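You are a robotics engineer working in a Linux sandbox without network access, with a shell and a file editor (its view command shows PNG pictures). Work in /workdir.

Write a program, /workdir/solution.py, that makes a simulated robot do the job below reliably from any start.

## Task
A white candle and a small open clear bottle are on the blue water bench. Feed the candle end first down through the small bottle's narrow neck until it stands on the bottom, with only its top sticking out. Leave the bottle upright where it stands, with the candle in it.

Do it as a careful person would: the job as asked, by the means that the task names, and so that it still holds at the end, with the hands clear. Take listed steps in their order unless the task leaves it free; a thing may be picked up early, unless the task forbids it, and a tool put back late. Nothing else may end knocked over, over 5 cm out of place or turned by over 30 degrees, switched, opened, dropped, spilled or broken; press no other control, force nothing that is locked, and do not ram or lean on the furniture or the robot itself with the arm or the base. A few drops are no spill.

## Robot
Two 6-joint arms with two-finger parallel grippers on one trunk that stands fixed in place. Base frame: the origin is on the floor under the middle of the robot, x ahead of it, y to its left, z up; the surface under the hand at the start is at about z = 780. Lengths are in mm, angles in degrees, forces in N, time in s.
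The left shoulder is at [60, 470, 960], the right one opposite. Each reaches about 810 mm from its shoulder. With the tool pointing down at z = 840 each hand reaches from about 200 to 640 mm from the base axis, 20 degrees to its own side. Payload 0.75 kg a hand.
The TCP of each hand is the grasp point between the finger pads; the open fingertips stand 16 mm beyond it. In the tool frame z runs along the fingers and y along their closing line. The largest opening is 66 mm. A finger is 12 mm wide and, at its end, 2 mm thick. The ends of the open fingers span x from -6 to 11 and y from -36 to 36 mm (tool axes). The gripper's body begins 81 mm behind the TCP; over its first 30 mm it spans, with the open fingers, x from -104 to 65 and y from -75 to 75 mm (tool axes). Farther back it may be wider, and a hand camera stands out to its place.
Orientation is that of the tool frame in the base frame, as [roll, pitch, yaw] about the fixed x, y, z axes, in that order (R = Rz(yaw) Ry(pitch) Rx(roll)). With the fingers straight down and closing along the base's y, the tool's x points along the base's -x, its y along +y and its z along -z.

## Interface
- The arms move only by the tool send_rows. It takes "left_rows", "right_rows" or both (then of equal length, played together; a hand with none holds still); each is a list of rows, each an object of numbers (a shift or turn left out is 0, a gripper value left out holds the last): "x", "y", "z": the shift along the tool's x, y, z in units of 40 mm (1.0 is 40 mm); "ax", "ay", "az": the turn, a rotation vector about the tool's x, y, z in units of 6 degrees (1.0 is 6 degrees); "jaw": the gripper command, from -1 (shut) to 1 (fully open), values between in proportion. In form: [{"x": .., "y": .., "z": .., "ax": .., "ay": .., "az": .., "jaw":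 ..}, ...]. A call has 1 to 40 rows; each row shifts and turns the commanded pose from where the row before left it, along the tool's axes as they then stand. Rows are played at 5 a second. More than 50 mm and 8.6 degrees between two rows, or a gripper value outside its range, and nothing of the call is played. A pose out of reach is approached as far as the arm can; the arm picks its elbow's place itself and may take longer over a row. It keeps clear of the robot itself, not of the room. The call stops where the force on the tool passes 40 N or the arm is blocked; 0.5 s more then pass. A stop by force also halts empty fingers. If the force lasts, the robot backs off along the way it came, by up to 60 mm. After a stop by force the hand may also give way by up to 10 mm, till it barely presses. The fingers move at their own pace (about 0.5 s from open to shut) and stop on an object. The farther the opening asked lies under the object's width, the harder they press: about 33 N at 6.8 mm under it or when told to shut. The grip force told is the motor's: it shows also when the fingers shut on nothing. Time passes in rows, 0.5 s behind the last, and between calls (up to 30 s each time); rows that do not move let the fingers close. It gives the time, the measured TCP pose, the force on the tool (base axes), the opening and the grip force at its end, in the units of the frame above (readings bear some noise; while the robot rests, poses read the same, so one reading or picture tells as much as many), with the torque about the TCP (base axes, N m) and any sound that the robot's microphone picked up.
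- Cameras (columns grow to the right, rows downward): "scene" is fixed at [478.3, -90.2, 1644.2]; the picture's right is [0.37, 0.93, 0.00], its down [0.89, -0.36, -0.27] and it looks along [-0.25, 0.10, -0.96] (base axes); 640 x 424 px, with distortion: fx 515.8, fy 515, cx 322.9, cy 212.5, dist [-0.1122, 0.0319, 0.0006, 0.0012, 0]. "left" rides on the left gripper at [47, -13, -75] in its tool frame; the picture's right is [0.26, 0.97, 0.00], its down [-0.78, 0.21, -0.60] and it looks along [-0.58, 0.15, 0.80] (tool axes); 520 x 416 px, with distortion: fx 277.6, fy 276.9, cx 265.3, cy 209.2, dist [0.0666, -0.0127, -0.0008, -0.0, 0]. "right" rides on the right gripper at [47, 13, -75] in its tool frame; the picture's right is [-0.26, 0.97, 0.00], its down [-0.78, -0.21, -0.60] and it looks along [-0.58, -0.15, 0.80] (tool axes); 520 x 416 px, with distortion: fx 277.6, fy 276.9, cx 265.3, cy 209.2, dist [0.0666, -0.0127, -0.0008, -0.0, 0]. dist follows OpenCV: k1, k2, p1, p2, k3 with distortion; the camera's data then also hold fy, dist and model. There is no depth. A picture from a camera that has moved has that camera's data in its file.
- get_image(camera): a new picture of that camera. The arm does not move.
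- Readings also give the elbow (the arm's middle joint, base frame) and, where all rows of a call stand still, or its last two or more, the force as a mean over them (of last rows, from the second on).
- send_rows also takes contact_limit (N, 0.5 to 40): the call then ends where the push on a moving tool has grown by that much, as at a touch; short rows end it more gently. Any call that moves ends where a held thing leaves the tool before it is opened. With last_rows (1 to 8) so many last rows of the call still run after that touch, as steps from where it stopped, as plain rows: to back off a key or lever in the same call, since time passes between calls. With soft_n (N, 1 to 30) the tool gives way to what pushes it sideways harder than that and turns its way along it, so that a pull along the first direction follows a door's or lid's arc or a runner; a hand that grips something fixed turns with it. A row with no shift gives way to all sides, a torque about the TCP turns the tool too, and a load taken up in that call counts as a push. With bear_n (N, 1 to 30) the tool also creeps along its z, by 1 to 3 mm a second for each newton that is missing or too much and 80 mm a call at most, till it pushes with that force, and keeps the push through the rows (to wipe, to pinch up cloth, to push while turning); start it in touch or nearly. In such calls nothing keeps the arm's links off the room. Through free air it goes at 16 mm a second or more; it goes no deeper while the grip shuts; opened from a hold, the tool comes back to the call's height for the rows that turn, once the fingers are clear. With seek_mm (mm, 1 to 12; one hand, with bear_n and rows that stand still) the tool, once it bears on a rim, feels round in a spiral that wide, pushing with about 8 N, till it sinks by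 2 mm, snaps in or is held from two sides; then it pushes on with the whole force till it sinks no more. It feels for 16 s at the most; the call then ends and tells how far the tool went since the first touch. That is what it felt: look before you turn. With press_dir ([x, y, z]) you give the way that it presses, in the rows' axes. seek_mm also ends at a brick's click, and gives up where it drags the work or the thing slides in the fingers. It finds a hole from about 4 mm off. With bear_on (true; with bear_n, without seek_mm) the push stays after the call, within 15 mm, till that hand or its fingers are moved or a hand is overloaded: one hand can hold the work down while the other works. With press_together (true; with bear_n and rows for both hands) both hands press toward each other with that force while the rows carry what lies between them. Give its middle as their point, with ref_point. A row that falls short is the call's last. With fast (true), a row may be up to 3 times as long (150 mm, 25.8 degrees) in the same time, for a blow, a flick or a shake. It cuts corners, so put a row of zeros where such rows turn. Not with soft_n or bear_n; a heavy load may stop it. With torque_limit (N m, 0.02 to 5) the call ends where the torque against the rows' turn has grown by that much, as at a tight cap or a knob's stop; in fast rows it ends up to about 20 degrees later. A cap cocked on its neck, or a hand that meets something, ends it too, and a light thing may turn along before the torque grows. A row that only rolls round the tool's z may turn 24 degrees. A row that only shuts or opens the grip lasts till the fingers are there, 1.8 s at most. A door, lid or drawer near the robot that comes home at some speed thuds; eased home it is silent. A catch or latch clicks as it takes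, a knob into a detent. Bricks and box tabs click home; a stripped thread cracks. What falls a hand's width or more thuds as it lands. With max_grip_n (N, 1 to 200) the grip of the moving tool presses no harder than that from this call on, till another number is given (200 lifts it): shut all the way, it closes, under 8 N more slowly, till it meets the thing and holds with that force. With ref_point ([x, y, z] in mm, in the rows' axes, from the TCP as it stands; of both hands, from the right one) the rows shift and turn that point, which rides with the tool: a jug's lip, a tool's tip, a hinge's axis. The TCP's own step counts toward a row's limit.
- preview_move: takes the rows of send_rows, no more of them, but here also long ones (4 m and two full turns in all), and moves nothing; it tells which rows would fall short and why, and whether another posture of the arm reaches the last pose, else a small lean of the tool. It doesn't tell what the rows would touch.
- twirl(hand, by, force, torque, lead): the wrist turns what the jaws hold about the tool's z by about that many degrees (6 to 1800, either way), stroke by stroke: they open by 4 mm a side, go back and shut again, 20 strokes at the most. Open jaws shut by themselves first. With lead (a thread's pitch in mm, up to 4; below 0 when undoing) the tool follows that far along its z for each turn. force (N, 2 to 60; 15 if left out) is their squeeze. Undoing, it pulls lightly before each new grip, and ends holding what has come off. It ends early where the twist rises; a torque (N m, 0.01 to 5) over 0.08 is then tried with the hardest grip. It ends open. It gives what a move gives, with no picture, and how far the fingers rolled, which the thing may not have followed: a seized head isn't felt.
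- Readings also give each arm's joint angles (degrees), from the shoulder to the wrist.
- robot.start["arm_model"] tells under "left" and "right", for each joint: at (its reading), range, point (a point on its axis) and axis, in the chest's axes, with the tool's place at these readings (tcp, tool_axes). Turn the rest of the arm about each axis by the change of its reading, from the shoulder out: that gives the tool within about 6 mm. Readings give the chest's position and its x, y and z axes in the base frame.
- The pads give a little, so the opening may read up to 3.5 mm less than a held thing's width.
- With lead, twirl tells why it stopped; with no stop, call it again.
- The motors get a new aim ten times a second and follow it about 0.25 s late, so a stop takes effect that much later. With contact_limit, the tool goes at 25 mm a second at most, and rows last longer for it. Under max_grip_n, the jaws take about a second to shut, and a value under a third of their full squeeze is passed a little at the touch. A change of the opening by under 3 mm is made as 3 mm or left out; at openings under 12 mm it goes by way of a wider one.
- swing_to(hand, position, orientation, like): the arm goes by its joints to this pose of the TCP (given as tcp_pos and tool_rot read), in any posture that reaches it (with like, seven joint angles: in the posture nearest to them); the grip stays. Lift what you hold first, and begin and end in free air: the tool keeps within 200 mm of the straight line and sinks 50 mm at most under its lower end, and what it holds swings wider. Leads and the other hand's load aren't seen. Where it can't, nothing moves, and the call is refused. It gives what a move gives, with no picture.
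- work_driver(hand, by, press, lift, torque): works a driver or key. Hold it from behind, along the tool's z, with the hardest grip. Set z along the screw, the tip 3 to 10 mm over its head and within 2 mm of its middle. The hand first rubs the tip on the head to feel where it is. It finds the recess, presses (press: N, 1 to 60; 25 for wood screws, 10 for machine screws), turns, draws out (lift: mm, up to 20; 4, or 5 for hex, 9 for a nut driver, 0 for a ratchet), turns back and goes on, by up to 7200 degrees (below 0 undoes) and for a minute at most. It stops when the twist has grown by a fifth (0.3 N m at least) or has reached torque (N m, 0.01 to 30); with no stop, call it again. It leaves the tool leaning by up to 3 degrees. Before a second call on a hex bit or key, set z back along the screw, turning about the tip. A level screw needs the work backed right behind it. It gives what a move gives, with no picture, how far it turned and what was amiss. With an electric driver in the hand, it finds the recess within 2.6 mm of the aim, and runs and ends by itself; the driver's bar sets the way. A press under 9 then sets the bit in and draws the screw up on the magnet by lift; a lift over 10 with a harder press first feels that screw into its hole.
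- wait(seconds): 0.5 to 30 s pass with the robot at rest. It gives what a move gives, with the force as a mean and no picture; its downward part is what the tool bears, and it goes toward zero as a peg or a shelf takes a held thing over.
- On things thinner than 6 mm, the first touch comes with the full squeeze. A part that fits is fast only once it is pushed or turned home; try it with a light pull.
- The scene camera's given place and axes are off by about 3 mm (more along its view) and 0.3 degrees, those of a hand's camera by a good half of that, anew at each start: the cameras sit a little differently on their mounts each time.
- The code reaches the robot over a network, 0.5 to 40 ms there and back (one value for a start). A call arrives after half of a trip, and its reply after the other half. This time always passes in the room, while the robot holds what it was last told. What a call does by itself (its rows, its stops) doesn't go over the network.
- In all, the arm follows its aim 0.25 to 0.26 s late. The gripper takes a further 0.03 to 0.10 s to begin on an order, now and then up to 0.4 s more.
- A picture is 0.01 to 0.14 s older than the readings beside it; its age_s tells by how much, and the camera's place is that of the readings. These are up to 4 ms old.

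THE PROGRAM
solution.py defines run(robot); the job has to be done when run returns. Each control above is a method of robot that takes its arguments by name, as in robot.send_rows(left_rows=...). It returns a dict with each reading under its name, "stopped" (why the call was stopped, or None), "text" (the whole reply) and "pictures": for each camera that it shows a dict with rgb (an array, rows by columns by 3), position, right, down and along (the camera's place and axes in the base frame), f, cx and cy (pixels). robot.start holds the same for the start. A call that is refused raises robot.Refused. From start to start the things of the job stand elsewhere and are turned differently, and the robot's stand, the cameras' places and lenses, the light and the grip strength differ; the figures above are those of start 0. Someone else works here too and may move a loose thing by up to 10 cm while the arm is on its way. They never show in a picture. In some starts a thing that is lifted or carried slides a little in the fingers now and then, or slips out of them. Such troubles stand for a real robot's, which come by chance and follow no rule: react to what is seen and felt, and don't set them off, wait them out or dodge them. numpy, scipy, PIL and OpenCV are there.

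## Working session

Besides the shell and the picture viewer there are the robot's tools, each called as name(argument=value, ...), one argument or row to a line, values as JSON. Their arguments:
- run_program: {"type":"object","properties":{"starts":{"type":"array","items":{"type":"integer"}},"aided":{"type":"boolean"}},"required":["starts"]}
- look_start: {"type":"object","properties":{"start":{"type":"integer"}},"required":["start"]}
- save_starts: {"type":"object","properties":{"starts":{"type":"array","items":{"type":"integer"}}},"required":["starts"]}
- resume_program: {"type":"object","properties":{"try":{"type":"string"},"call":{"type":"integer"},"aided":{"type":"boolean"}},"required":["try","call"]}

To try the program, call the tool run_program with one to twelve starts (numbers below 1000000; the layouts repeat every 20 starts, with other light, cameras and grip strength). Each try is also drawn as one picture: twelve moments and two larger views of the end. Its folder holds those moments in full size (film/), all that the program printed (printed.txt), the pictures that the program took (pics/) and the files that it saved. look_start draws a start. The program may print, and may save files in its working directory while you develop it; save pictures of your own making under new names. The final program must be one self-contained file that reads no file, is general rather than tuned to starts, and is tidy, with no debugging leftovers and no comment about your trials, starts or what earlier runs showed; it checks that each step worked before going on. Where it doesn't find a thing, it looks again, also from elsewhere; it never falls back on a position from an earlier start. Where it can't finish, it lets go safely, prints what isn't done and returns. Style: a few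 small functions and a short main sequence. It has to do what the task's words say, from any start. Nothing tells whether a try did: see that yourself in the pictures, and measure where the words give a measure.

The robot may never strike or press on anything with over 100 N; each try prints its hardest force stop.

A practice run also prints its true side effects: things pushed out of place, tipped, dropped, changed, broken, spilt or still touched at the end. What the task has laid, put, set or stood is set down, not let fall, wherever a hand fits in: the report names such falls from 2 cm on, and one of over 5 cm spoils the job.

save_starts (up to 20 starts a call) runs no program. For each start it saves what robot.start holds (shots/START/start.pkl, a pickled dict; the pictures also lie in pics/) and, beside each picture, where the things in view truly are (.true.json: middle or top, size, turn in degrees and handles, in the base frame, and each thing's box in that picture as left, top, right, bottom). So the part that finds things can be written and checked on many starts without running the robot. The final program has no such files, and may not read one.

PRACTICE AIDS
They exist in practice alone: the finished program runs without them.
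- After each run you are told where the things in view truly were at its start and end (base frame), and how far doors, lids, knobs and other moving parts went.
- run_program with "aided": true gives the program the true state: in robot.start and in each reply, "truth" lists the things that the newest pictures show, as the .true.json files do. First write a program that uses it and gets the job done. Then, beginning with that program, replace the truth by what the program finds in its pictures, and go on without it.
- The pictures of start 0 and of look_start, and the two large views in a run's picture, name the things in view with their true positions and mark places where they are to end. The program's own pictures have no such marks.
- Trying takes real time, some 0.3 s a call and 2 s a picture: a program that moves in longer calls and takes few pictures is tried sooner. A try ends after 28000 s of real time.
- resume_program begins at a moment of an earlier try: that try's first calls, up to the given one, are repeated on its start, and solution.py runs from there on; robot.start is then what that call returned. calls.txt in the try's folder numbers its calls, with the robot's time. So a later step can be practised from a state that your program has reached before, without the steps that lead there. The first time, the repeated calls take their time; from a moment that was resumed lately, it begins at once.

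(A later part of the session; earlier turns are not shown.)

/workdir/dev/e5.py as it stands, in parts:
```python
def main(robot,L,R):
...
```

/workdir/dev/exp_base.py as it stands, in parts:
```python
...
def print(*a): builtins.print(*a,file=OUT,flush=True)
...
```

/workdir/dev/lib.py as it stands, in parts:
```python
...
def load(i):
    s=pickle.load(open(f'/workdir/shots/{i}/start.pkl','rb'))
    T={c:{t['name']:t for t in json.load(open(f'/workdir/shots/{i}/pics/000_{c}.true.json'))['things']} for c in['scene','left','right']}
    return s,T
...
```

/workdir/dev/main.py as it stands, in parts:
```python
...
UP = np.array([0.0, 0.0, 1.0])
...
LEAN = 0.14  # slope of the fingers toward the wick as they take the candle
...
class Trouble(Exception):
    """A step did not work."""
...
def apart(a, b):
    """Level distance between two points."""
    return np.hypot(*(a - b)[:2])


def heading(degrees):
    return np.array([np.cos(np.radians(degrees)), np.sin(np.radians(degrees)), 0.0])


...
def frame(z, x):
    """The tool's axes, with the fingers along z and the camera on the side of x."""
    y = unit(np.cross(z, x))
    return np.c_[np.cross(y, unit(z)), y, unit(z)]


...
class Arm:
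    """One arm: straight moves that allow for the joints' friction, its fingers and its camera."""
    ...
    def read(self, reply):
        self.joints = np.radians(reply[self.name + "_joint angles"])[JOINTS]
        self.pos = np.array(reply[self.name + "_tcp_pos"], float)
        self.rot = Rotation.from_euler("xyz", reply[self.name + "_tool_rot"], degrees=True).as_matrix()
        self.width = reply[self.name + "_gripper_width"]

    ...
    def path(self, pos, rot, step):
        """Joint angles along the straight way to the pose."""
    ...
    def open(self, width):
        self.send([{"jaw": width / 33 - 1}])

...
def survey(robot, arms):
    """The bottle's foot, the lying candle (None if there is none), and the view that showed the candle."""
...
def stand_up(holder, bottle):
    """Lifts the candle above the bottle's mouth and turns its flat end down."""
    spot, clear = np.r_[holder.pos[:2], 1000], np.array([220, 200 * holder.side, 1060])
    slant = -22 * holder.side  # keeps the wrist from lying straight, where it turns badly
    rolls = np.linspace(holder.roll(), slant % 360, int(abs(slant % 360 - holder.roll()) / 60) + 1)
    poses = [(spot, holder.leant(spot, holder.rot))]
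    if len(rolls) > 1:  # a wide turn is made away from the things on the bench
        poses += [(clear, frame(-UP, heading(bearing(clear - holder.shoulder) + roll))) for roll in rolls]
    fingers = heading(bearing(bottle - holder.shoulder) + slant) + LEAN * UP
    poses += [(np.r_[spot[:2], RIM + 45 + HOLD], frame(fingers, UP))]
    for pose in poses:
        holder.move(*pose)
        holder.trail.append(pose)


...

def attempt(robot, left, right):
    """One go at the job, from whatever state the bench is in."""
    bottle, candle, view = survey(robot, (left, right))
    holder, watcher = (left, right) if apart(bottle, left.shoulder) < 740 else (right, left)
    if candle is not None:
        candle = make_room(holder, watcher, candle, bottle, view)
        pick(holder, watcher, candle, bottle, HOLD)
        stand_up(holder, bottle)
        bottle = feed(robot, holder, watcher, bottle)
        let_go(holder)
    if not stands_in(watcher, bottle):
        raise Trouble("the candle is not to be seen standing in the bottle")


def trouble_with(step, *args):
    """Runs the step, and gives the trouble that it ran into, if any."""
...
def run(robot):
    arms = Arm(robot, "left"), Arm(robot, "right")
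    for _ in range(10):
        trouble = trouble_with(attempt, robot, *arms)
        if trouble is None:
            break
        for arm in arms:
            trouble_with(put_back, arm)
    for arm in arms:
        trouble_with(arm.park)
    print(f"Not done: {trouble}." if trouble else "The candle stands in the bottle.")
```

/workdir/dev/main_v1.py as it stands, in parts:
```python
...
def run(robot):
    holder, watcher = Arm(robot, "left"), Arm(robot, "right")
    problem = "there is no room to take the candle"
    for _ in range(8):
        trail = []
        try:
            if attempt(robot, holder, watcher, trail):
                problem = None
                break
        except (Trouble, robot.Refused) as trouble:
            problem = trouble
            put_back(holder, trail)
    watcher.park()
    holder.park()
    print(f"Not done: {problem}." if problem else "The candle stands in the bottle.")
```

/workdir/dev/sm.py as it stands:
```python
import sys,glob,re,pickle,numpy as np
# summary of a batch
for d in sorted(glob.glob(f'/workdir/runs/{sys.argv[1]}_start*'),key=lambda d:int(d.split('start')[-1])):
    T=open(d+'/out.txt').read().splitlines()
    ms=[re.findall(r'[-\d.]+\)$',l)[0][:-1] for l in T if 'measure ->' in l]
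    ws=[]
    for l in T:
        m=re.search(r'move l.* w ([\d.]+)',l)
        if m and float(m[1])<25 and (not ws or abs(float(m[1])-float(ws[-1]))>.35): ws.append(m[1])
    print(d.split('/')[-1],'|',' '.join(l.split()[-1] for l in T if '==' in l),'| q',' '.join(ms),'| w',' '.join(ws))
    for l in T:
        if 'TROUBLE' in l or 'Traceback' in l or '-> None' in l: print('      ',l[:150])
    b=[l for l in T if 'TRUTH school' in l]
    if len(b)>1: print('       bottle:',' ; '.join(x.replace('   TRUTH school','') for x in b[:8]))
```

run_program(
  starts=[3,13,14,2],
  aided=true,
)

```text
start 3: the program ran to its end; ended at 152 s after 104 calls; force stops 0; side effects: none; picture: runs/016_start3/film.png
truly, at the start (base frame, mm): candle middle [420.0, 120.0, 789.0], turned 0.0 degrees; school bottle top [402.0, -97.0, 784.0], turned -100.0 degrees; school water bottle middle [402.0, -97.0, 860.0], turned -100.0 degrees; urn tap lever middle [535.0, -290.0, 953.0], turned to 0.0 degrees (shut 0.0, open 60.0); hand-wash bucket tap middle [595.0, 370.0, 1009.0], turned to 0.0 degrees (shut 0.0, open 90.0); bottle cap middle [400.0, -220.0, 788.0], turned -90.0 degrees; catch basin middle [520.0, 370.0, 815.0], turned 134.0 degrees; urn heat dial middle [582.0, -230.0, 831.0], turned to 180.0 degrees (shut 180.0, open 0.0); bottled water with its pump middle [707.0, 40.0, 960.0], turned -90.0 degrees; hand-wash bucket middle [727.0, 370.0, 1080.0], turned -90.0 degrees; blue drinking cup middle [421.0, 570.0, 833.0], turned -12.0 degrees; bucket riser middle [750.0, 370.0, 870.0], turned -90.0 degrees; urn middle [665.0, -290.0, 975.0], turned -90.0 degrees
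truly, at the end (base frame, mm): candle middle [404.0, -97.0, 884.0], turned 9.0 degrees; school bottle top [402.0, -97.0, 784.0], turned -100.0 degrees; urn tap lever middle [535.0, -290.0, 953.0], turned to 0.0 degrees (shut 0.0, open 60.0); bottle cap middle [400.0, -220.0, 788.0], turned -90.0 degrees; hand-wash bucket tap middle [595.0, 370.0, 1009.0], turned to 0.0 degrees (shut 0.0, open 90.0); school water bottle middle [402.0, -97.0, 860.0], turned -100.0 degrees; catch basin middle [520.0, 370.0, 815.0], turned 134.0 degrees; blue drinking cup middle [421.0, 570.0, 833.0], turned -12.0 degrees; urn heat dial middle [582.0, -230.0, 831.0], turned to 180.0 degrees (shut 180.0, open 0.0)
truly, parts that move: urn tap lever turns from 0 (shut) to 60 (open) degrees: 0 at the start, 0 to 0 on the way, 0 at the end; hand-wash bucket tap turns from 0 (shut) to 90 (open) degrees: 0 at the start, 0 to 0 on the way, 0 at the end; urn heat dial turns from 180 (shut) to 0 (open) degrees: 180 at the start, 180 to 180 on the way, 180 at the end; water treatment plunger slides from 0 (shut) to 16 (open) mm: -0 at the start, -0 to -0 on the way, -0 at the end
The candle stands in the bottle.

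start 13: the program ran to its end; ended at 166 s after 103 calls; force stops 0; side effects: none; picture: runs/016_start13/film.png
truly, at the start (base frame, mm): candle middle [370.0, 120.0, 789.0], turned 0.0 degrees; school bottle top [341.0, -105.0, 784.0], turned -122.0 degrees; urn tap lever middle [485.0, -290.0, 953.0], turned to 0.0 degrees (shut 0.0, open 60.0); school water bottle middle [341.0, -105.0, 860.0], turned -122.0 degrees; bottle cap middle [350.0, -220.0, 788.0], turned -90.0 degrees; urn heat dial middle [532.0, -230.0, 831.0], turned to 180.0 degrees (shut 180.0, open 0.0); urn middle [615.0, -290.0, 975.0], turned -90.0 degrees; urn lid middle [641.0, -290.0, 1187.0], turned -90.0 degrees; bottled water with its pump middle [657.0, 40.0, 960.0], turned -90.0 degrees; catch basin middle [470.0, 370.0, 815.0], turned 134.0 degrees
truly, at the end (base frame, mm): candle middle [346.0, -107.0, 884.0], turned 2.0 degrees; urn tap lever middle [485.0, -290.0, 953.0], turned to 0.0 degrees (shut 0.0, open 60.0); bottle cap middle [350.0, -220.0, 788.0], turned -90.0 degrees; school water bottle middle [341.0, -105.0, 860.0], turned -122.0 degrees; catch basin middle [470.0, 370.0, 815.0], turned 134.0 degrees; urn heat dial middle [532.0, -230.0, 831.0], turned to 180.0 degrees (shut 180.0, open 0.0); urn lid middle [641.0, -290.0, 1187.0], turned -90.0 degrees; hand-wash bucket middle [677.0, 370.0, 1080.0], turned -90.0 degrees; urn middle [615.0, -290.0, 975.0], turned -90.0 degrees
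truly, parts that move: urn tap lever turns from 0 (shut) to 60 (open) degrees: 0 at the start, 0 to 0 on the way, 0 at the end; urn heat dial turns from 180 (shut) to 0 (open) degrees: 180 at the start, 180 to 180 on the way, 180 at the end; hand-wash bucket tap turns from 0 (shut) to 90 (open) degrees: 0 at the start, 0 to 0 on the way, 0 at the end
The candle stands in the bottle.

start 14: the program ran to its end; ended at 161 s after 103 calls; force stops 0; side effects: none; picture: runs/016_start14/film.png
truly, at the start (base frame, mm): candle middle [370.0, 70.0, 789.0], turned 0.0 degrees; school bottle top [357.0, -173.0, 784.0], turned 147.0 degrees; school water bottle middle [357.0, -173.0, 860.0], turned 147.0 degrees; urn tap lever middle [485.0, -340.0, 953.0], turned to 0.0 degrees (shut 0.0, open 60.0); bottle cap middle [350.0, -270.0, 788.0], turned -90.0 degrees; urn heat dial middle [532.0, -280.0, 831.0], turned to 180.0 degrees (shut 180.0, open 0.0); urn middle [615.0, -340.0, 975.0], turned -90.0 degrees; urn lid middle [641.0, -340.0, 1187.0], turned -90.0 degrees; hand-wash bucket tap middle [545.0, 320.0, 1009.0], turned to 0.0 degrees (shut 0.0, open 90.0); bottled water with its pump middle [657.0, -10.0, 960.0], turned -90.0 degrees; catch basin middle [470.0, 320.0, 815.0], turned 134.0 degrees
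truly, at the end (base frame, mm): candle middle [361.0, -175.0, 884.0], turned 5.0 degrees; school bottle top [357.0, -173.0, 784.0], turned 147.0 degrees; urn tap lever middle [485.0, -340.0, 953.0], turned to 0.0 degrees (shut 0.0, open 60.0); school water bottle middle [357.0, -173.0, 860.0], turned 147.0 degrees; bottle cap middle [350.0, -270.0, 788.0], turned -90.0 degrees; blue drinking cup middle [371.0, 520.0, 833.0], turned -12.0 degrees; catch basin middle [470.0, 320.0, 815.0], turned 134.0 degrees; urn heat dial middle [532.0, -280.0, 831.0], turned to 180.0 degrees (shut 180.0, open 0.0); urn lid middle [641.0, -340.0, 1187.0], turned -90.0 degrees; urn middle [615.0, -340.0, 975.0], turned -90.0 degrees; hand-wash bucket middle [677.0, 320.0, 1080.0], turned -90.0 degrees
truly, parts that move: urn tap lever turns from 0 (shut) to 60 (open) degrees: 0 at the start, 0 to 0 on the way, 0 at the end; urn heat dial turns from 180 (shut) to 0 (open) degrees: 180 at the start, 180 to 180 on the way, 180 at the end; hand-wash bucket tap turns from 0 (shut) to 90 (open) degrees: 0 at the start, 0 to 0 on the way, 0 at the end
The candle stands in the bottle.

start 2: the program ran to its end; ended at 149 s after 100 calls; force stops 0; side effects: none; picture: runs/016_start2/film.png
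truly, at the start (base frame, mm): candle middle [370.0, 120.0, 789.0], turned 0.0 degrees; school bottle top [370.0, -103.0, 784.0], turned 92.0 degrees; school water bottle middle [370.0, -103.0, 860.0], turned 92.0 degrees; urn tap lever middle [485.0, -290.0, 953.0], turned to 0.0 degrees (shut 0.0, open 60.0); bottle cap middle [350.0, -220.0, 788.0], turned -90.0 degrees; catch basin middle [470.0, 370.0, 815.0], turned 134.0 degrees; urn heat dial middle [532.0, -230.0, 831.0], turned to 180.0 degrees (shut 180.0, open 0.0); bottled water with its pump middle [657.0, 40.0, 960.0], turned -90.0 degrees; hand-wash bucket middle [677.0, 370.0, 1080.0], turned -90.0 degrees; bucket riser middle [700.0, 370.0, 870.0], turned -90.0 degrees; urn middle [615.0, -290.0, 975.0], turned -90.0 degrees; blue drinking cup middle [371.0, 570.0, 833.0], turned -12.0 degrees
truly, at the end (base frame, mm): candle middle [374.0, -102.0, 884.0], turned 10.0 degrees; school bottle top [370.0, -103.0, 784.0], turned 92.0 degrees; urn tap lever middle [485.0, -290.0, 953.0], turned to 0.0 degrees (shut 0.0, open 60.0); bottle cap middle [350.0, -220.0, 788.0], turned -90.0 degrees; school water bottle middle [370.0, -103.0, 860.0], turned 92.0 degrees; catch basin middle [470.0, 370.0, 815.0], turned 134.0 degrees; blue drinking cup middle [371.0, 570.0, 833.0], turned -12.0 degrees; urn heat dial middle [532.0, -230.0, 831.0], turned to 180.0 degrees (shut 180.0, open 0.0); urn middle [615.0, -290.0, 975.0], turned -90.0 degrees; hand-wash bucket middle [677.0, 370.0, 1080.0], turned -90.0 degrees
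truly, parts that move: urn tap lever turns from 0 (shut) to 60 (open) degrees: 0 at the start, 0 to 0 on the way, 0 at the end; urn heat dial turns from 180 (shut) to 0 (open) degrees: 180 at the start, 180 to 180 on the way, 180 at the end; hand-wash bucket tap turns from 0 (shut) to 90 (open) degrees: 0 at the start, 0 to 0 on the way, 0 at the end
The candle stands in the bottle.
```

```bash
cd /workdir; (cat dev/main.py dev/wrap.py; echo "MODE='bottle'; SEED=1; ANG=(-120,0)"; cat dev/x4.py) > solution.py; python3 -m py_compile solution.py; rm -rf __pycache__
```

```text
(no output)
```

run_program(
  starts=[0,3,14,19,5],
  aided=true,
)

```text
start 0: the program ran to its end; ended at 44 s after 48 calls; force stops 0; side effects: school bottle was pushed out of place; picture: runs/017_start0/film.png
truly, at the start (base frame, mm): candle middle [420.0, 70.0, 789.0], turned 0.0 degrees; school bottle top [391.0, -156.0, 784.0], turned 115.0 degrees; school water bottle middle [391.0, -156.0, 860.0], turned 115.0 degrees; urn tap lever middle [535.0, -340.0, 953.0], turned to 0.0 degrees (shut 0.0, open 60.0); bottle cap middle [400.0, -270.0, 788.0], turned -90.0 degrees; urn heat dial middle [582.0, -280.0, 831.0], turned to 180.0 degrees (shut 180.0, open 0.0); urn middle [665.0, -340.0, 975.0], turned -90.0 degrees; hand-wash bucket tap middle [595.0, 320.0, 1009.0], turned to 0.0 degrees (shut 0.0, open 90.0); catch basin middle [520.0, 320.0, 815.0], turned 134.0 degrees; bottled water with its pump middle [707.0, -10.0, 960.0], turned -90.0 degrees
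truly, at the end (base frame, mm): candle middle [420.0, 70.0, 789.0], turned 0.0 degrees; school bottle top [453.0, -173.0, 784.0], turned 111.0 degrees; urn tap lever middle [535.0, -340.0, 953.0], turned to 0.0 degrees (shut 0.0, open 60.0); bottle cap middle [400.0, -270.0, 788.0], turned -90.0 degrees; school water bottle middle [453.0, -173.0, 860.0], turned 111.0 degrees; hand-wash bucket tap middle [595.0, 320.0, 1009.0], turned to 0.0 degrees (shut 0.0, open 90.0); blue drinking cup middle [421.0, 520.0, 833.0], turned -12.0 degrees; catch basin middle [520.0, 320.0, 815.0], turned 134.0 degrees; urn heat dial middle [582.0, -280.0, 831.0], turned to 180.0 degrees (shut 180.0, open 0.0)
truly, parts that move: urn tap lever turns from 0 (shut) to 60 (open) degrees: 0 at the start, 0 to 0 on the way, 0 at the end; urn heat dial turns from 180 (shut) to 0 (open) degrees: 180 at the start, 180 to 180 on the way, 180 at the end; hand-wash bucket tap turns from 0 (shut) to 90 (open) degrees: 0 at the start, 0 to 0 on the way, 0 at the end
Not done: the hand has no room to take the candle.

start 3: the program ran to its end; ended at 110 s after 77 calls; force stops 0; side effects: school bottle was pushed out of place; picture: runs/017_start3/film.png
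truly, at the start (base frame, mm): candle middle [420.0, 120.0, 789.0], turned 0.0 degrees; school bottle top [402.0, -97.0, 784.0], turned -100.0 degrees; school water bottle middle [402.0, -97.0, 860.0], turned -100.0 degrees; urn tap lever middle [535.0, -290.0, 953.0], turned to 0.0 degrees (shut 0.0, open 60.0); hand-wash bucket tap middle [595.0, 370.0, 1009.0], turned to 0.0 degrees (shut 0.0, open 90.0); bottle cap middle [400.0, -220.0, 788.0], turned -90.0 degrees; catch basin middle [520.0, 370.0, 815.0], turned 134.0 degrees; urn heat dial middle [582.0, -230.0, 831.0], turned to 180.0 degrees (shut 180.0, open 0.0); bottled water with its pump middle [707.0, 40.0, 960.0], turned -90.0 degrees; hand-wash bucket middle [727.0, 370.0, 1080.0], turned -90.0 degrees; blue drinking cup middle [421.0, 570.0, 833.0], turned -12.0 degrees; bucket riser middle [750.0, 370.0, 870.0], turned -90.0 degrees; urn middle [665.0, -290.0, 975.0], turned -90.0 degrees
truly, at the end (base frame, mm): candle middle [477.0, -119.0, 884.0], turned 11.0 degrees; school bottle top [478.0, -120.0, 784.0], turned -101.0 degrees; urn tap lever middle [535.0, -290.0, 953.0], turned to 0.0 degrees (shut 0.0, open 60.0); hand-wash bucket tap middle [595.0, 370.0, 1009.0], turned to 0.0 degrees (shut 0.0, open 90.0); bottle cap middle [400.0, -220.0, 788.0], turned -90.0 degrees; catch basin middle [520.0, 370.0, 815.0], turned 134.0 degrees; blue drinking cup middle [421.0, 570.0, 833.0], turned -12.0 degrees; school water bottle middle [478.0, -120.0, 860.0], turned -101.0 degrees; urn heat dial middle [582.0, -230.0, 831.0], turned to 180.0 degrees (shut 180.0, open 0.0)
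truly, parts that move: urn tap lever turns from 0 (shut) to 60 (open) degrees: 0 at the start, 0 to 0 on the way, 0 at the end; hand-wash bucket tap turns from 0 (shut) to 90 (open) degrees: 0 at the start, 0 to 0 on the way, 0 at the end; urn heat dial turns from 180 (shut) to 0 (open) degrees: 180 at the start, 180 to 180 on the way, 180 at the end
The candle stands in the bottle.

start 14: the program ran to its end; ended at 233 s after 141 calls; force stops 0; side effects: school bottle was pushed out of place; picture: runs/017_start14/film.png
truly, at the start (base frame, mm): candle middle [370.0, 70.0, 789.0], turned 0.0 degrees; school bottle top [357.0, -173.0, 784.0], turned 147.0 degrees; school water bottle middle [357.0, -173.0, 860.0], turned 147.0 degrees; urn tap lever middle [485.0, -340.0, 953.0], turned to 0.0 degrees (shut 0.0, open 60.0); bottle cap middle [350.0, -270.0, 788.0], turned -90.0 degrees; urn heat dial middle [532.0, -280.0, 831.0], turned to 180.0 degrees (shut 180.0, open 0.0); urn middle [615.0, -340.0, 975.0], turned -90.0 degrees; urn lid middle [641.0, -340.0, 1187.0], turned -90.0 degrees; hand-wash bucket tap middle [545.0, 320.0, 1009.0], turned to 0.0 degrees (shut 0.0, open 90.0); bottled water with its pump middle [657.0, -10.0, 960.0], turned -90.0 degrees; catch basin middle [470.0, 320.0, 815.0], turned 134.0 degrees
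truly, at the end (base frame, mm): candle middle [370.0, 70.0, 789.0], turned 0.0 degrees; school bottle top [422.0, -232.0, 784.0], turned 148.0 degrees; urn tap lever middle [485.0, -340.0, 953.0], turned to 0.0 degrees (shut 0.0, open 60.0); school water bottle middle [422.0, -232.0, 860.0], turned 148.0 degrees; bottle cap middle [350.0, -270.0, 788.0], turned -90.0 degrees; blue drinking cup middle [371.0, 520.0, 833.0], turned -12.0 degrees; catch basin middle [470.0, 320.0, 815.0], turned 134.0 degrees; urn heat dial middle [532.0, -280.0, 831.0], turned to 180.0 degrees (shut 180.0, open 0.0); urn lid middle [641.0, -340.0, 1187.0], turned -90.0 degrees; urn middle [615.0, -340.0, 975.0], turned -90.0 degrees; hand-wash bucket middle [677.0, 320.0, 1080.0], turned -90.0 degrees
truly, parts that move: urn tap lever turns from 0 (shut) to 60 (open) degrees: 0 at the start, 0 to 0 on the way, 0 at the end; urn heat dial turns from 180 (shut) to 0 (open) degrees: 180 at the start, 180 to 180 on the way, 180 at the end; hand-wash bucket tap turns from 0 (shut) to 90 (open) degrees: 0 at the start, 0 to 0 on the way, 0 at the end
Not done: the bottle is not where it was.

start 19: the program ran to its end; ended at 48 s after 52 calls; force stops 0; side effects: school bottle was pushed out of place; picture: runs/017_start19/film.png
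truly, at the start (base frame, mm): candle middle [420.0, 120.0, 789.0], turned 0.0 degrees; school bottle top [426.0, -150.0, 784.0], turned 177.0 degrees; school water bottle middle [426.0, -150.0, 860.0], turned 177.0 degrees; urn tap lever middle [535.0, -290.0, 953.0], turned to 0.0 degrees (shut 0.0, open 60.0); bottle cap middle [400.0, -220.0, 788.0], turned -90.0 degrees; urn heat dial middle [582.0, -230.0, 831.0], turned to 180.0 degrees (shut 180.0, open 0.0); hand-wash bucket tap middle [595.0, 370.0, 1009.0], turned to 0.0 degrees (shut 0.0, open 90.0); catch basin middle [520.0, 370.0, 815.0], turned 134.0 degrees; bottled water with its pump middle [707.0, 40.0, 960.0], turned -90.0 degrees; urn middle [665.0, -290.0, 975.0], turned -90.0 degrees
truly, at the end (base frame, mm): candle middle [420.0, 120.0, 789.0], turned 0.0 degrees; school bottle top [520.0, -159.0, 784.0], turned 178.0 degrees; urn tap lever middle [535.0, -290.0, 953.0], turned to 0.0 degrees (shut 0.0, open 60.0); bottle cap middle [400.0, -220.0, 788.0], turned -90.0 degrees; hand-wash bucket tap middle [595.0, 370.0, 1009.0], turned to 0.0 degrees (shut 0.0, open 90.0); catch basin middle [520.0, 370.0, 815.0], turned 134.0 degrees; blue drinking cup middle [421.0, 570.0, 833.0], turned -12.0 degrees; school water bottle middle [520.0, -159.0, 860.0], turned 178.0 degrees; urn heat dial middle [582.0, -230.0, 831.0], turned to 180.0 degrees (shut 180.0, open 0.0)
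truly, parts that move: urn tap lever turns from 0 (shut) to 60 (open) degrees: 0 at the start, 0 to 0 on the way, 0 at the end; urn heat dial turns from 180 (shut) to 0 (open) degrees: 180 at the start, 180 to 180 on the way, 180 at the end; hand-wash bucket tap turns from 0 (shut) to 90 (open) degrees: 0 at the start, 0 to 0 on the way, 0 at the end
Not done: the hand has no room to take the candle.

start 5: the program ran to its end; ended at 226 s after 144 calls; force stops 0; side effects: school bottle was pushed out of place; picture: runs/017_start5/film.png
truly, at the start (base frame, mm): candle middle [320.0, 70.0, 789.0], turned 0.0 degrees; school bottle top [337.0, -138.0, 784.0], turned -63.0 degrees; school water bottle middle [337.0, -138.0, 860.0], turned -63.0 degrees; bottle cap middle [300.0, -270.0, 788.0], turned -90.0 degrees; urn heat dial middle [482.0, -280.0, 831.0], turned to 180.0 degrees (shut 180.0, open 0.0); hand-wash bucket tap middle [495.0, 320.0, 1009.0], turned to 0.0 degrees (shut 0.0, open 90.0); catch basin middle [420.0, 320.0, 815.0], turned 134.0 degrees; urn middle [565.0, -340.0, 975.0], turned -90.0 degrees; bottled water with its pump middle [607.0, -10.0, 960.0], turned -90.0 degrees; hand-wash bucket middle [627.0, 320.0, 1080.0], turned -90.0 degrees; bucket riser middle [650.0, 320.0, 870.0], turned -90.0 degrees; blue drinking cup middle [321.0, 520.0, 833.0], turned -12.0 degrees
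truly, at the end (base frame, mm): candle middle [320.0, 70.0, 789.0], turned 0.0 degrees; school bottle top [359.0, -217.0, 784.0], turned -63.0 degrees; urn tap lever middle [435.0, -340.0, 953.0], turned to 0.0 degrees (shut 0.0, open 60.0); hand-wash bucket tap middle [495.0, 320.0, 1009.0], turned to 0.0 degrees (shut 0.0, open 90.0); school water bottle middle [359.0, -217.0, 860.0], turned -63.0 degrees; bottle cap middle [300.0, -270.0, 788.0], turned -90.0 degrees; catch basin middle [420.0, 320.0, 815.0], turned 134.0 degrees; blue drinking cup middle [321.0, 520.0, 833.0], turned -12.0 degrees; urn heat dial middle [482.0, -280.0, 831.0], turned to 180.0 degrees (shut 180.0, open 0.0); hand-wash bucket middle [627.0, 320.0, 1080.0], turned -90.0 degrees; urn middle [565.0, -340.0, 975.0], turned -90.0 degrees; bucket riser middle [650.0, 320.0, 870.0], turned -90.0 degrees
truly, parts that move: urn heat dial turns from 180 (shut) to 0 (open) degrees: 180 at the start, 180 to 180 on the way, 180 at the end; hand-wash bucket tap turns from 0 (shut) to 90 (open) degrees: 0 at the start, 0 to 0 on the way, 0 at the end; urn tap lever turns from 0 (shut) to 60 (open) degrees: 0 at the start, 0 to 0 on the way, 0 at the end
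Not done: the bottle is not where it was.
```

```bash
cd /workdir/dev; cat > a22.py <<'E'
import pickle,numpy as np
exec(open('main.py').read())
class Rb: pass
r=Rb(); r.start=pickle.load(open('/workdir/shots/0/start.pkl','rb'))
L=Arm(r,'left'); print(L.shoulder, np.degrees(L.limits).round())
j0=L.joints
for slant in (-22,-15,-8,0):
  for z in (1161,1128,960):
    out=None
    for d in range(660,830,2):
        b=L.shoulder*[1,1,0]+d*heading(-60)
        rot=frame(heading(-60+slant)+LEAN*UP,UP)
        try:
            if d==660:
                L.joints=j0; L.joints=L.path(np.array([400,0,1000.]),frame(-UP,heading(-80)),25)[-1]
            L.joints=L.path(b+z*UP-8*rot[:,2],rot,25)[-1]; out=d,np.degrees(L.joints).round()
        except Trouble: break
    print(slant,z,out)
E
python3 a22.py
```

```text
[ 59.9 470.1 959.9] [[-175. -104.    2. -175. -105. -175.]
 [ 175.   70.  178.  175.  126.  175.]]
-22 1161 None
-22 1128 None
-22 960 None
-15 1161 None
-15 1128 None
-15 960 None
-8 1161 None
-8 1128 None
-8 960 None
0 1161 None
0 1128 None
0 960 None
```

```bash
cd /workdir/dev; sed -i 's/L.joints=j0; L.joints=L.path(np.array(\[400,0,1000.\]),frame(-UP,heading(-80)),25)\[-1\]/L.joints=j0; L.joints=L.path(np.array([260,330,1080.]),frame(-UP,heading(145)),25)[-1]; L.joints=L.path(np.array([380,30,1000.]),frame(-UP,heading(-170)),25)[-1]; L.joints=L.path(np.array([380,30,1000.]),frame(-UP,heading(-80)),25)[-1]/' a22.py; python3 a22.py
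```

```text
[ 59.9 470.1 959.9] [[-175. -104.    2. -175. -105. -175.]
 [ 175.   70.  178.  175.  126.  175.]]
-22 1161 (766, array([ 52.,  60.,  16.,  81.,  30., 105.]))
-22 1128 (774, array([52., 62., 19., 89., 29., 95.]))
-22 960 (770, array([ 52.,  67.,  41., 129.,  39.,  48.]))
-15 1161 (776, array([ 55.,  59.,  18.,  78.,  21., 106.]))
-15 1128 (784, array([55., 61., 20., 89., 20., 94.]))
-15 960 (780, array([ 55.,  66.,  42., 141.,  33.,  37.]))
-8 1161 (782, array([ 57.,  58.,  20.,  70.,  11., 112.]))
-8 1128 (792, array([ 57.,  63.,  17.,  77.,  11., 105.]))
-8 960 (788, array([ 57.,  67.,  41., 157.,  28.,  22.]))
0 1161 None
0 1128 None
0 960 None
```

```bash
cd /workdir && python3 - <<'E'
s=open('dev/main.py').read()
def rep(a,b):
    global s
    assert s.count(a)==1,(s.count(a),a)
    s=s.replace(a,b)
rep('''def attempt(robot, left, right):
    """One go at the job, from whatever state the bench is in."""
    bottle, candle, view = survey(robot, (left, right))
    holder, watcher = (left, right) if apart(bottle, left.shoulder) < 740 else (right, left)
    if candle is not None:
''','''def attempt(robot, holder, watcher):
    """One go at the job, from whatever state the bench is in."""
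    bottle, candle, view = survey(robot, (holder, watcher))
    if apart(bottle, holder.shoulder) > 780:
        raise Trouble("the bottle stands out of reach")
    if candle is not None:
''')
rep('''    arms = Arm(robot, "left"), Arm(robot, "right")
    for _ in range(10):
        trouble = trouble_with(attempt, robot, *arms)
        if trouble is None:
            break
        for arm in arms:
            trouble_with(put_back, arm)
    for arm in arms:
        trouble_with(arm.park)
''','''    holder, watcher = Arm(robot, "left"), Arm(robot, "right")
    for _ in range(10):
        trouble = trouble_with(attempt, robot, holder, watcher)
        if trouble is None:
            break
        trouble_with(put_back, holder)
    trouble_with(watcher.park)
    trouble_with(holder.park)
''')
open('dev/main.py','w').write(s)
E
(cat dev/main.py dev/wrap.py; echo "MODE='bottle'; SEED=1; ANG=(-120,0)"; cat dev/x4.py) > solution.py; python3 -m py_compile solution.py; rm -rf __pycache__
```

```text
(no output)
```

run_program(
  starts=[0,19,5],
  aided=true,
)

```text
start 0: the program ran to its end; ended at 544 s after 361 calls; force stops 0; side effects: school bottle was pushed out of place; picture: runs/018_start0/film.png
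truly, at the start (base frame, mm): candle middle [420.0, 70.0, 789.0], turned 0.0 degrees; school bottle top [391.0, -156.0, 784.0], turned 115.0 degrees; school water bottle middle [391.0, -156.0, 860.0], turned 115.0 degrees; urn tap lever middle [535.0, -340.0, 953.0], turned to 0.0 degrees (shut 0.0, open 60.0); bottle cap middle [400.0, -270.0, 788.0], turned -90.0 degrees; urn heat dial middle [582.0, -280.0, 831.0], turned to 180.0 degrees (shut 180.0, open 0.0); urn middle [665.0, -340.0, 975.0], turned -90.0 degrees; hand-wash bucket tap middle [595.0, 320.0, 1009.0], turned to 0.0 degrees (shut 0.0, open 90.0); catch basin middle [520.0, 320.0, 815.0], turned 134.0 degrees; bottled water with its pump middle [707.0, -10.0, 960.0], turned -90.0 degrees
truly, at the end (base frame, mm): candle middle [425.0, 82.0, 789.0], turned 178.0 degrees; school bottle top [487.0, -171.0, 784.0], turned 112.0 degrees; urn tap lever middle [535.0, -340.0, 953.0], turned to 0.0 degrees (shut 0.0, open 60.0); bottle cap middle [400.0, -270.0, 788.0], turned -90.0 degrees; hand-wash bucket tap middle [595.0, 320.0, 1009.0], turned to 0.0 degrees (shut 0.0, open 90.0); blue drinking cup middle [421.0, 520.0, 833.0], turned -12.0 degrees; school water bottle middle [487.0, -171.0, 860.0], turned 112.0 degrees; catch basin middle [520.0, 320.0, 815.0], turned 134.0 degrees; urn heat dial middle [582.0, -280.0, 831.0], turned to 180.0 degrees (shut 180.0, open 0.0)
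truly, parts that move: urn tap lever turns from 0 (shut) to 60 (open) degrees: 0 at the start, 0 to 0 on the way, 0 at the end; urn heat dial turns from 180 (shut) to 0 (open) degrees: 180 at the start, 180 to 180 on the way, 180 at the end; hand-wash bucket tap turns from 0 (shut) to 90 (open) degrees: 0 at the start, 0 to 0 on the way, 0 at the end
Not done: the left arm does not reach [ 482. -165. 1160.].

start 19: the program ran to its end; ended at 39 s after 40 calls; force stops 0; side effects: school bottle was pushed out of place; picture: runs/018_start19/film.png
truly, at the start (base frame, mm): candle middle [420.0, 120.0, 789.0], turned 0.0 degrees; school bottle top [426.0, -150.0, 784.0], turned 177.0 degrees; school water bottle middle [426.0, -150.0, 860.0], turned 177.0 degrees; urn tap lever middle [535.0, -290.0, 953.0], turned to 0.0 degrees (shut 0.0, open 60.0); bottle cap middle [400.0, -220.0, 788.0], turned -90.0 degrees; urn heat dial middle [582.0, -230.0, 831.0], turned to 180.0 degrees (shut 180.0, open 0.0); hand-wash bucket tap middle [595.0, 370.0, 1009.0], turned to 0.0 degrees (shut 0.0, open 90.0); catch basin middle [520.0, 370.0, 815.0], turned 134.0 degrees; bottled water with its pump middle [707.0, 40.0, 960.0], turned -90.0 degrees; urn middle [665.0, -290.0, 975.0], turned -90.0 degrees
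truly, at the end (base frame, mm): candle middle [420.0, 120.0, 789.0], turned 0.0 degrees; school bottle top [523.0, -158.0, 784.0], turned 178.0 degrees; urn tap lever middle [535.0, -290.0, 953.0], turned to 0.0 degrees (shut 0.0, open 60.0); bottle cap middle [400.0, -220.0, 788.0], turned -90.0 degrees; hand-wash bucket tap middle [595.0, 370.0, 1009.0], turned to 0.0 degrees (shut 0.0, open 90.0); catch basin middle [520.0, 370.0, 815.0], turned 134.0 degrees; blue drinking cup middle [421.0, 570.0, 833.0], turned -12.0 degrees; school water bottle middle [523.0, -158.0, 860.0], turned 178.0 degrees; urn heat dial middle [582.0, -230.0, 831.0], turned to 180.0 degrees (shut 180.0, open 0.0)
truly, parts that move: urn tap lever turns from 0 (shut) to 60 (open) degrees: 0 at the start, 0 to 0 on the way, 0 at the end; urn heat dial turns from 180 (shut) to 0 (open) degrees: 180 at the start, 180 to 180 on the way, 180 at the end; hand-wash bucket tap turns from 0 (shut) to 90 (open) degrees: 0 at the start, 0 to 0 on the way, 0 at the end
Not done: the bottle stands out of reach.

start 5: the program ran to its end; ended at 120 s after 89 calls; force stops 0; side effects: school bottle was pushed out of place; picture: runs/018_start5/film.png
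truly, at the start (base frame, mm): candle middle [320.0, 70.0, 789.0], turned 0.0 degrees; school bottle top [337.0, -138.0, 784.0], turned -63.0 degrees; school water bottle middle [337.0, -138.0, 860.0], turned -63.0 degrees; bottle cap middle [300.0, -270.0, 788.0], turned -90.0 degrees; urn heat dial middle [482.0, -280.0, 831.0], turned to 180.0 degrees (shut 180.0, open 0.0); hand-wash bucket tap middle [495.0, 320.0, 1009.0], turned to 0.0 degrees (shut 0.0, open 90.0); catch basin middle [420.0, 320.0, 815.0], turned 134.0 degrees; urn middle [565.0, -340.0, 975.0], turned -90.0 degrees; bottled water with its pump middle [607.0, -10.0, 960.0], turned -90.0 degrees; hand-wash bucket middle [627.0, 320.0, 1080.0], turned -90.0 degrees; bucket riser middle [650.0, 320.0, 870.0], turned -90.0 degrees; blue drinking cup middle [321.0, 520.0, 833.0], turned -12.0 degrees
truly, at the end (base frame, mm): candle middle [356.0, -218.0, 884.0], turned 5.0 degrees; urn tap lever middle [435.0, -340.0, 953.0], turned to 0.0 degrees (shut 0.0, open 60.0); hand-wash bucket tap middle [495.0, 320.0, 1009.0], turned to 0.0 degrees (shut 0.0, open 90.0); school water bottle middle [353.0, -220.0, 860.0], turned -63.0 degrees; bottle cap middle [300.0, -270.0, 788.0], turned -90.0 degrees; catch basin middle [420.0, 320.0, 815.0], turned 134.0 degrees; blue drinking cup middle [321.0, 520.0, 833.0], turned -12.0 degrees; urn heat dial middle [482.0, -280.0, 831.0], turned to 180.0 degrees (shut 180.0, open 0.0); hand-wash bucket middle [627.0, 320.0, 1080.0], turned -90.0 degrees; urn middle [565.0, -340.0, 975.0], turned -90.0 degrees; bucket riser middle [650.0, 320.0, 870.0], turned -90.0 degrees
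truly, parts that move: urn heat dial turns from 180 (shut) to 0 (open) degrees: 180 at the start, 180 to 180 on the way, 180 at the end; hand-wash bucket tap turns from 0 (shut) to 90 (open) degrees: 0 at the start, 0 to 0 on the way, 0 at the end; urn tap lever turns from 0 (shut) to 60 (open) degrees: 0 at the start, 0 to 0 on the way, 0 at the end
The candle stands in the bottle.
```

```bash
cd /workdir && python3 - <<'E'
s=open('dev/main.py').read()
def rep(a,b):
    global s
    assert s.count(a)==1,(s.count(a),a)
    s=s.replace(a,b)
rep('''    slant = -22 * holder.side  # keeps the wrist from lying straight, where it turns badly
''','''    # The wrist turns badly where it lies straight, so it stays bent as far as the reach allows.
    slant = -holder.side * np.interp(apart(bottle, holder.shoulder), (735, 770), (22, 10))
''')
open('dev/main.py','w').write(s)
E
(cat dev/main.py dev/wrap.py; echo "MODE='bottle'; SEED=1; ANG=(-120,0)"; cat dev/x4.py) > solution.py; python3 -m py_compile solution.py; rm -rf __pycache__; cd dev; python3 sm.py 018 | cut -c1-250 | uniq -f1
```

```text
018_start0 | survey survey make_room pick stand_up feed put_back survey make_room pick stand_up feed put_back survey make_room pick stand_up feed put_back survey make_room pick put_back survey make_room pick pick stand_up feed put_back survey make_ro
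       39 TROUBLE the left arm does not reach [ 482. -165. 1160.]
       129 TROUBLE the fingers came down beside their place on the candle
       175 TROUBLE the left arm does not reach [ 482. -165. 1160.]
       205 TROUBLE stopped in row 8 (left hand): the held thing left the tool; the commanded pose is now the measured one
       253 TROUBLE the left arm does not reach [ 482. -165. 1160.]
       bottle: 1  [391.0, -156.0, 860.0] 115.0 0 ; 9  [393.0, -158.0, 861.0] 115.0 2 ; 10  [394.0, -158.0, 874.0] 114.0 2 ; 11  [488.0, -174.0, 869.0] 115.0 2 ; 12  [488.0, -174.0, 864.0] 115.0 2 ; 13  [488.0, -173.0, 861.0] 114.0 2 ; 14  [488.0, -17
018_start5 | survey survey make_room pick stand_up feed let_go | q 1.00 0.89 0.88 0.87 0.78 0.76 0.79 0.74 1.00 | w 19.3
       bottle: 1  [337.0, -138.0, 860.0] -63.0 0 ; 13  [339.0, -140.0, 861.0] -63.0 2 ; 14  [338.0, -141.0, 869.0] -63.0 2 ; 15  [357.0, -220.0, 872.0] -63.0 2 ; 16  [356.0, -220.0, 868.0] -63.0 3 ; 17  [356.0, -220.0, 864.0] -63.0 3 ; 18  [356.0, -2
018_start19 | survey survey put_back survey put_back survey put_back survey put_back survey put_back survey put_back survey put_back survey put_back survey put_back survey put_back | q  | w 
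       21 TROUBLE the bottle stands out of reach
       bottle: 1  [426.0, -150.0, 860.0] 177.0 0 ; 11  [428.0, -151.0, 861.0] 177.0 1 ; 12  [427.0, -152.0, 870.0] 177.0 1 ; 13  [524.0, -158.0, 871.0] 178.0 1 ; 14  [525.0, -158.0, 864.0] 178.0 1 ; 15  [525.0, -159.0, 861.0] 178.0 1 ; 17  [524.0, -1
```

run_program(
  starts=[0,10],
  aided=true,
)

```text
start 0: the program ran to its end; ended at 110 s after 77 calls; force stops 0; side effects: school bottle was pushed out of place; picture: runs/019_start0/film.png
truly, at the start (base frame, mm): candle middle [420.0, 70.0, 789.0], turned 0.0 degrees; school bottle top [391.0, -156.0, 784.0], turned 115.0 degrees; school water bottle middle [391.0, -156.0, 860.0], turned 115.0 degrees; urn tap lever middle [535.0, -340.0, 953.0], turned to 0.0 degrees (shut 0.0, open 60.0); bottle cap middle [400.0, -270.0, 788.0], turned -90.0 degrees; urn heat dial middle [582.0, -280.0, 831.0], turned to 180.0 degrees (shut 180.0, open 0.0); urn middle [665.0, -340.0, 975.0], turned -90.0 degrees; hand-wash bucket tap middle [595.0, 320.0, 1009.0], turned to 0.0 degrees (shut 0.0, open 90.0); catch basin middle [520.0, 320.0, 815.0], turned 134.0 degrees; bottled water with its pump middle [707.0, -10.0, 960.0], turned -90.0 degrees
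truly, at the end (base frame, mm): candle middle [456.0, -171.0, 884.0], turned 21.0 degrees; school bottle top [455.0, -172.0, 784.0], turned 111.0 degrees; urn tap lever middle [535.0, -340.0, 953.0], turned to 0.0 degrees (shut 0.0, open 60.0); bottle cap middle [400.0, -270.0, 788.0], turned -90.0 degrees; hand-wash bucket tap middle [595.0, 320.0, 1009.0], turned to 0.0 degrees (shut 0.0, open 90.0); school water bottle middle [455.0, -172.0, 860.0], turned 111.0 degrees; blue drinking cup middle [421.0, 520.0, 833.0], turned -12.0 degrees; catch basin middle [520.0, 320.0, 815.0], turned 134.0 degrees; urn heat dial middle [582.0, -280.0, 831.0], turned to 180.0 degrees (shut 180.0, open 0.0)
truly, parts that move: urn tap lever turns from 0 (shut) to 60 (open) degrees: 0 at the start, 0 to 0 on the way, 0 at the end; urn heat dial turns from 180 (shut) to 0 (open) degrees: 180 at the start, 180 to 180 on the way, 180 at the end; hand-wash bucket tap turns from 0 (shut) to 90 (open) degrees: 0 at the start, 0 to 0 on the way, 0 at the end
The candle stands in the bottle.

start 10: the program ran to its end; ended at 116 s after 81 calls; force stops 0; side effects: school bottle was pushed out of place; picture: runs/019_start10/film.png
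truly, at the start (base frame, mm): candle middle [420.0, 120.0, 789.0], turned 0.0 degrees; school bottle top [407.0, -142.0, 784.0], turned 8.0 degrees; school water bottle middle [407.0, -142.0, 860.0], turned 8.0 degrees; bottle cap middle [400.0, -220.0, 788.0], turned -90.0 degrees; urn tap lever middle [535.0, -290.0, 953.0], turned to 0.0 degrees (shut 0.0, open 60.0); catch basin middle [520.0, 370.0, 815.0], turned 134.0 degrees; bottled water with its pump middle [707.0, 40.0, 960.0], turned -90.0 degrees; urn heat dial middle [582.0, -230.0, 831.0], turned to 180.0 degrees (shut 180.0, open 0.0)
truly, at the end (base frame, mm): candle middle [473.0, -172.0, 884.0], turned 24.0 degrees; school bottle top [473.0, -173.0, 784.0], turned 10.0 degrees; urn tap lever middle [535.0, -290.0, 953.0], turned to 0.0 degrees (shut 0.0, open 60.0); bottle cap middle [400.0, -220.0, 788.0], turned -90.0 degrees; school water bottle middle [473.0, -173.0, 860.0], turned 10.0 degrees; catch basin middle [520.0, 370.0, 815.0], turned 134.0 degrees; urn heat dial middle [582.0, -230.0, 831.0], turned to 180.0 degrees (shut 180.0, open 0.0); urn lid middle [691.0, -290.0, 1187.0], turned -90.0 degrees
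truly, parts that move: urn tap lever turns from 0 (shut) to 60 (open) degrees: 0 at the start, 0 to 0 on the way, 0 at the end; urn heat dial turns from 180 (shut) to 0 (open) degrees: 180 at the start, 180 to 180 on the way, 180 at the end; hand-wash bucket tap turns from 0 (shut) to 90 (open) degrees: 0 at the start, 0 to 0 on the way, 0 at the end
The candle stands in the bottle.
```

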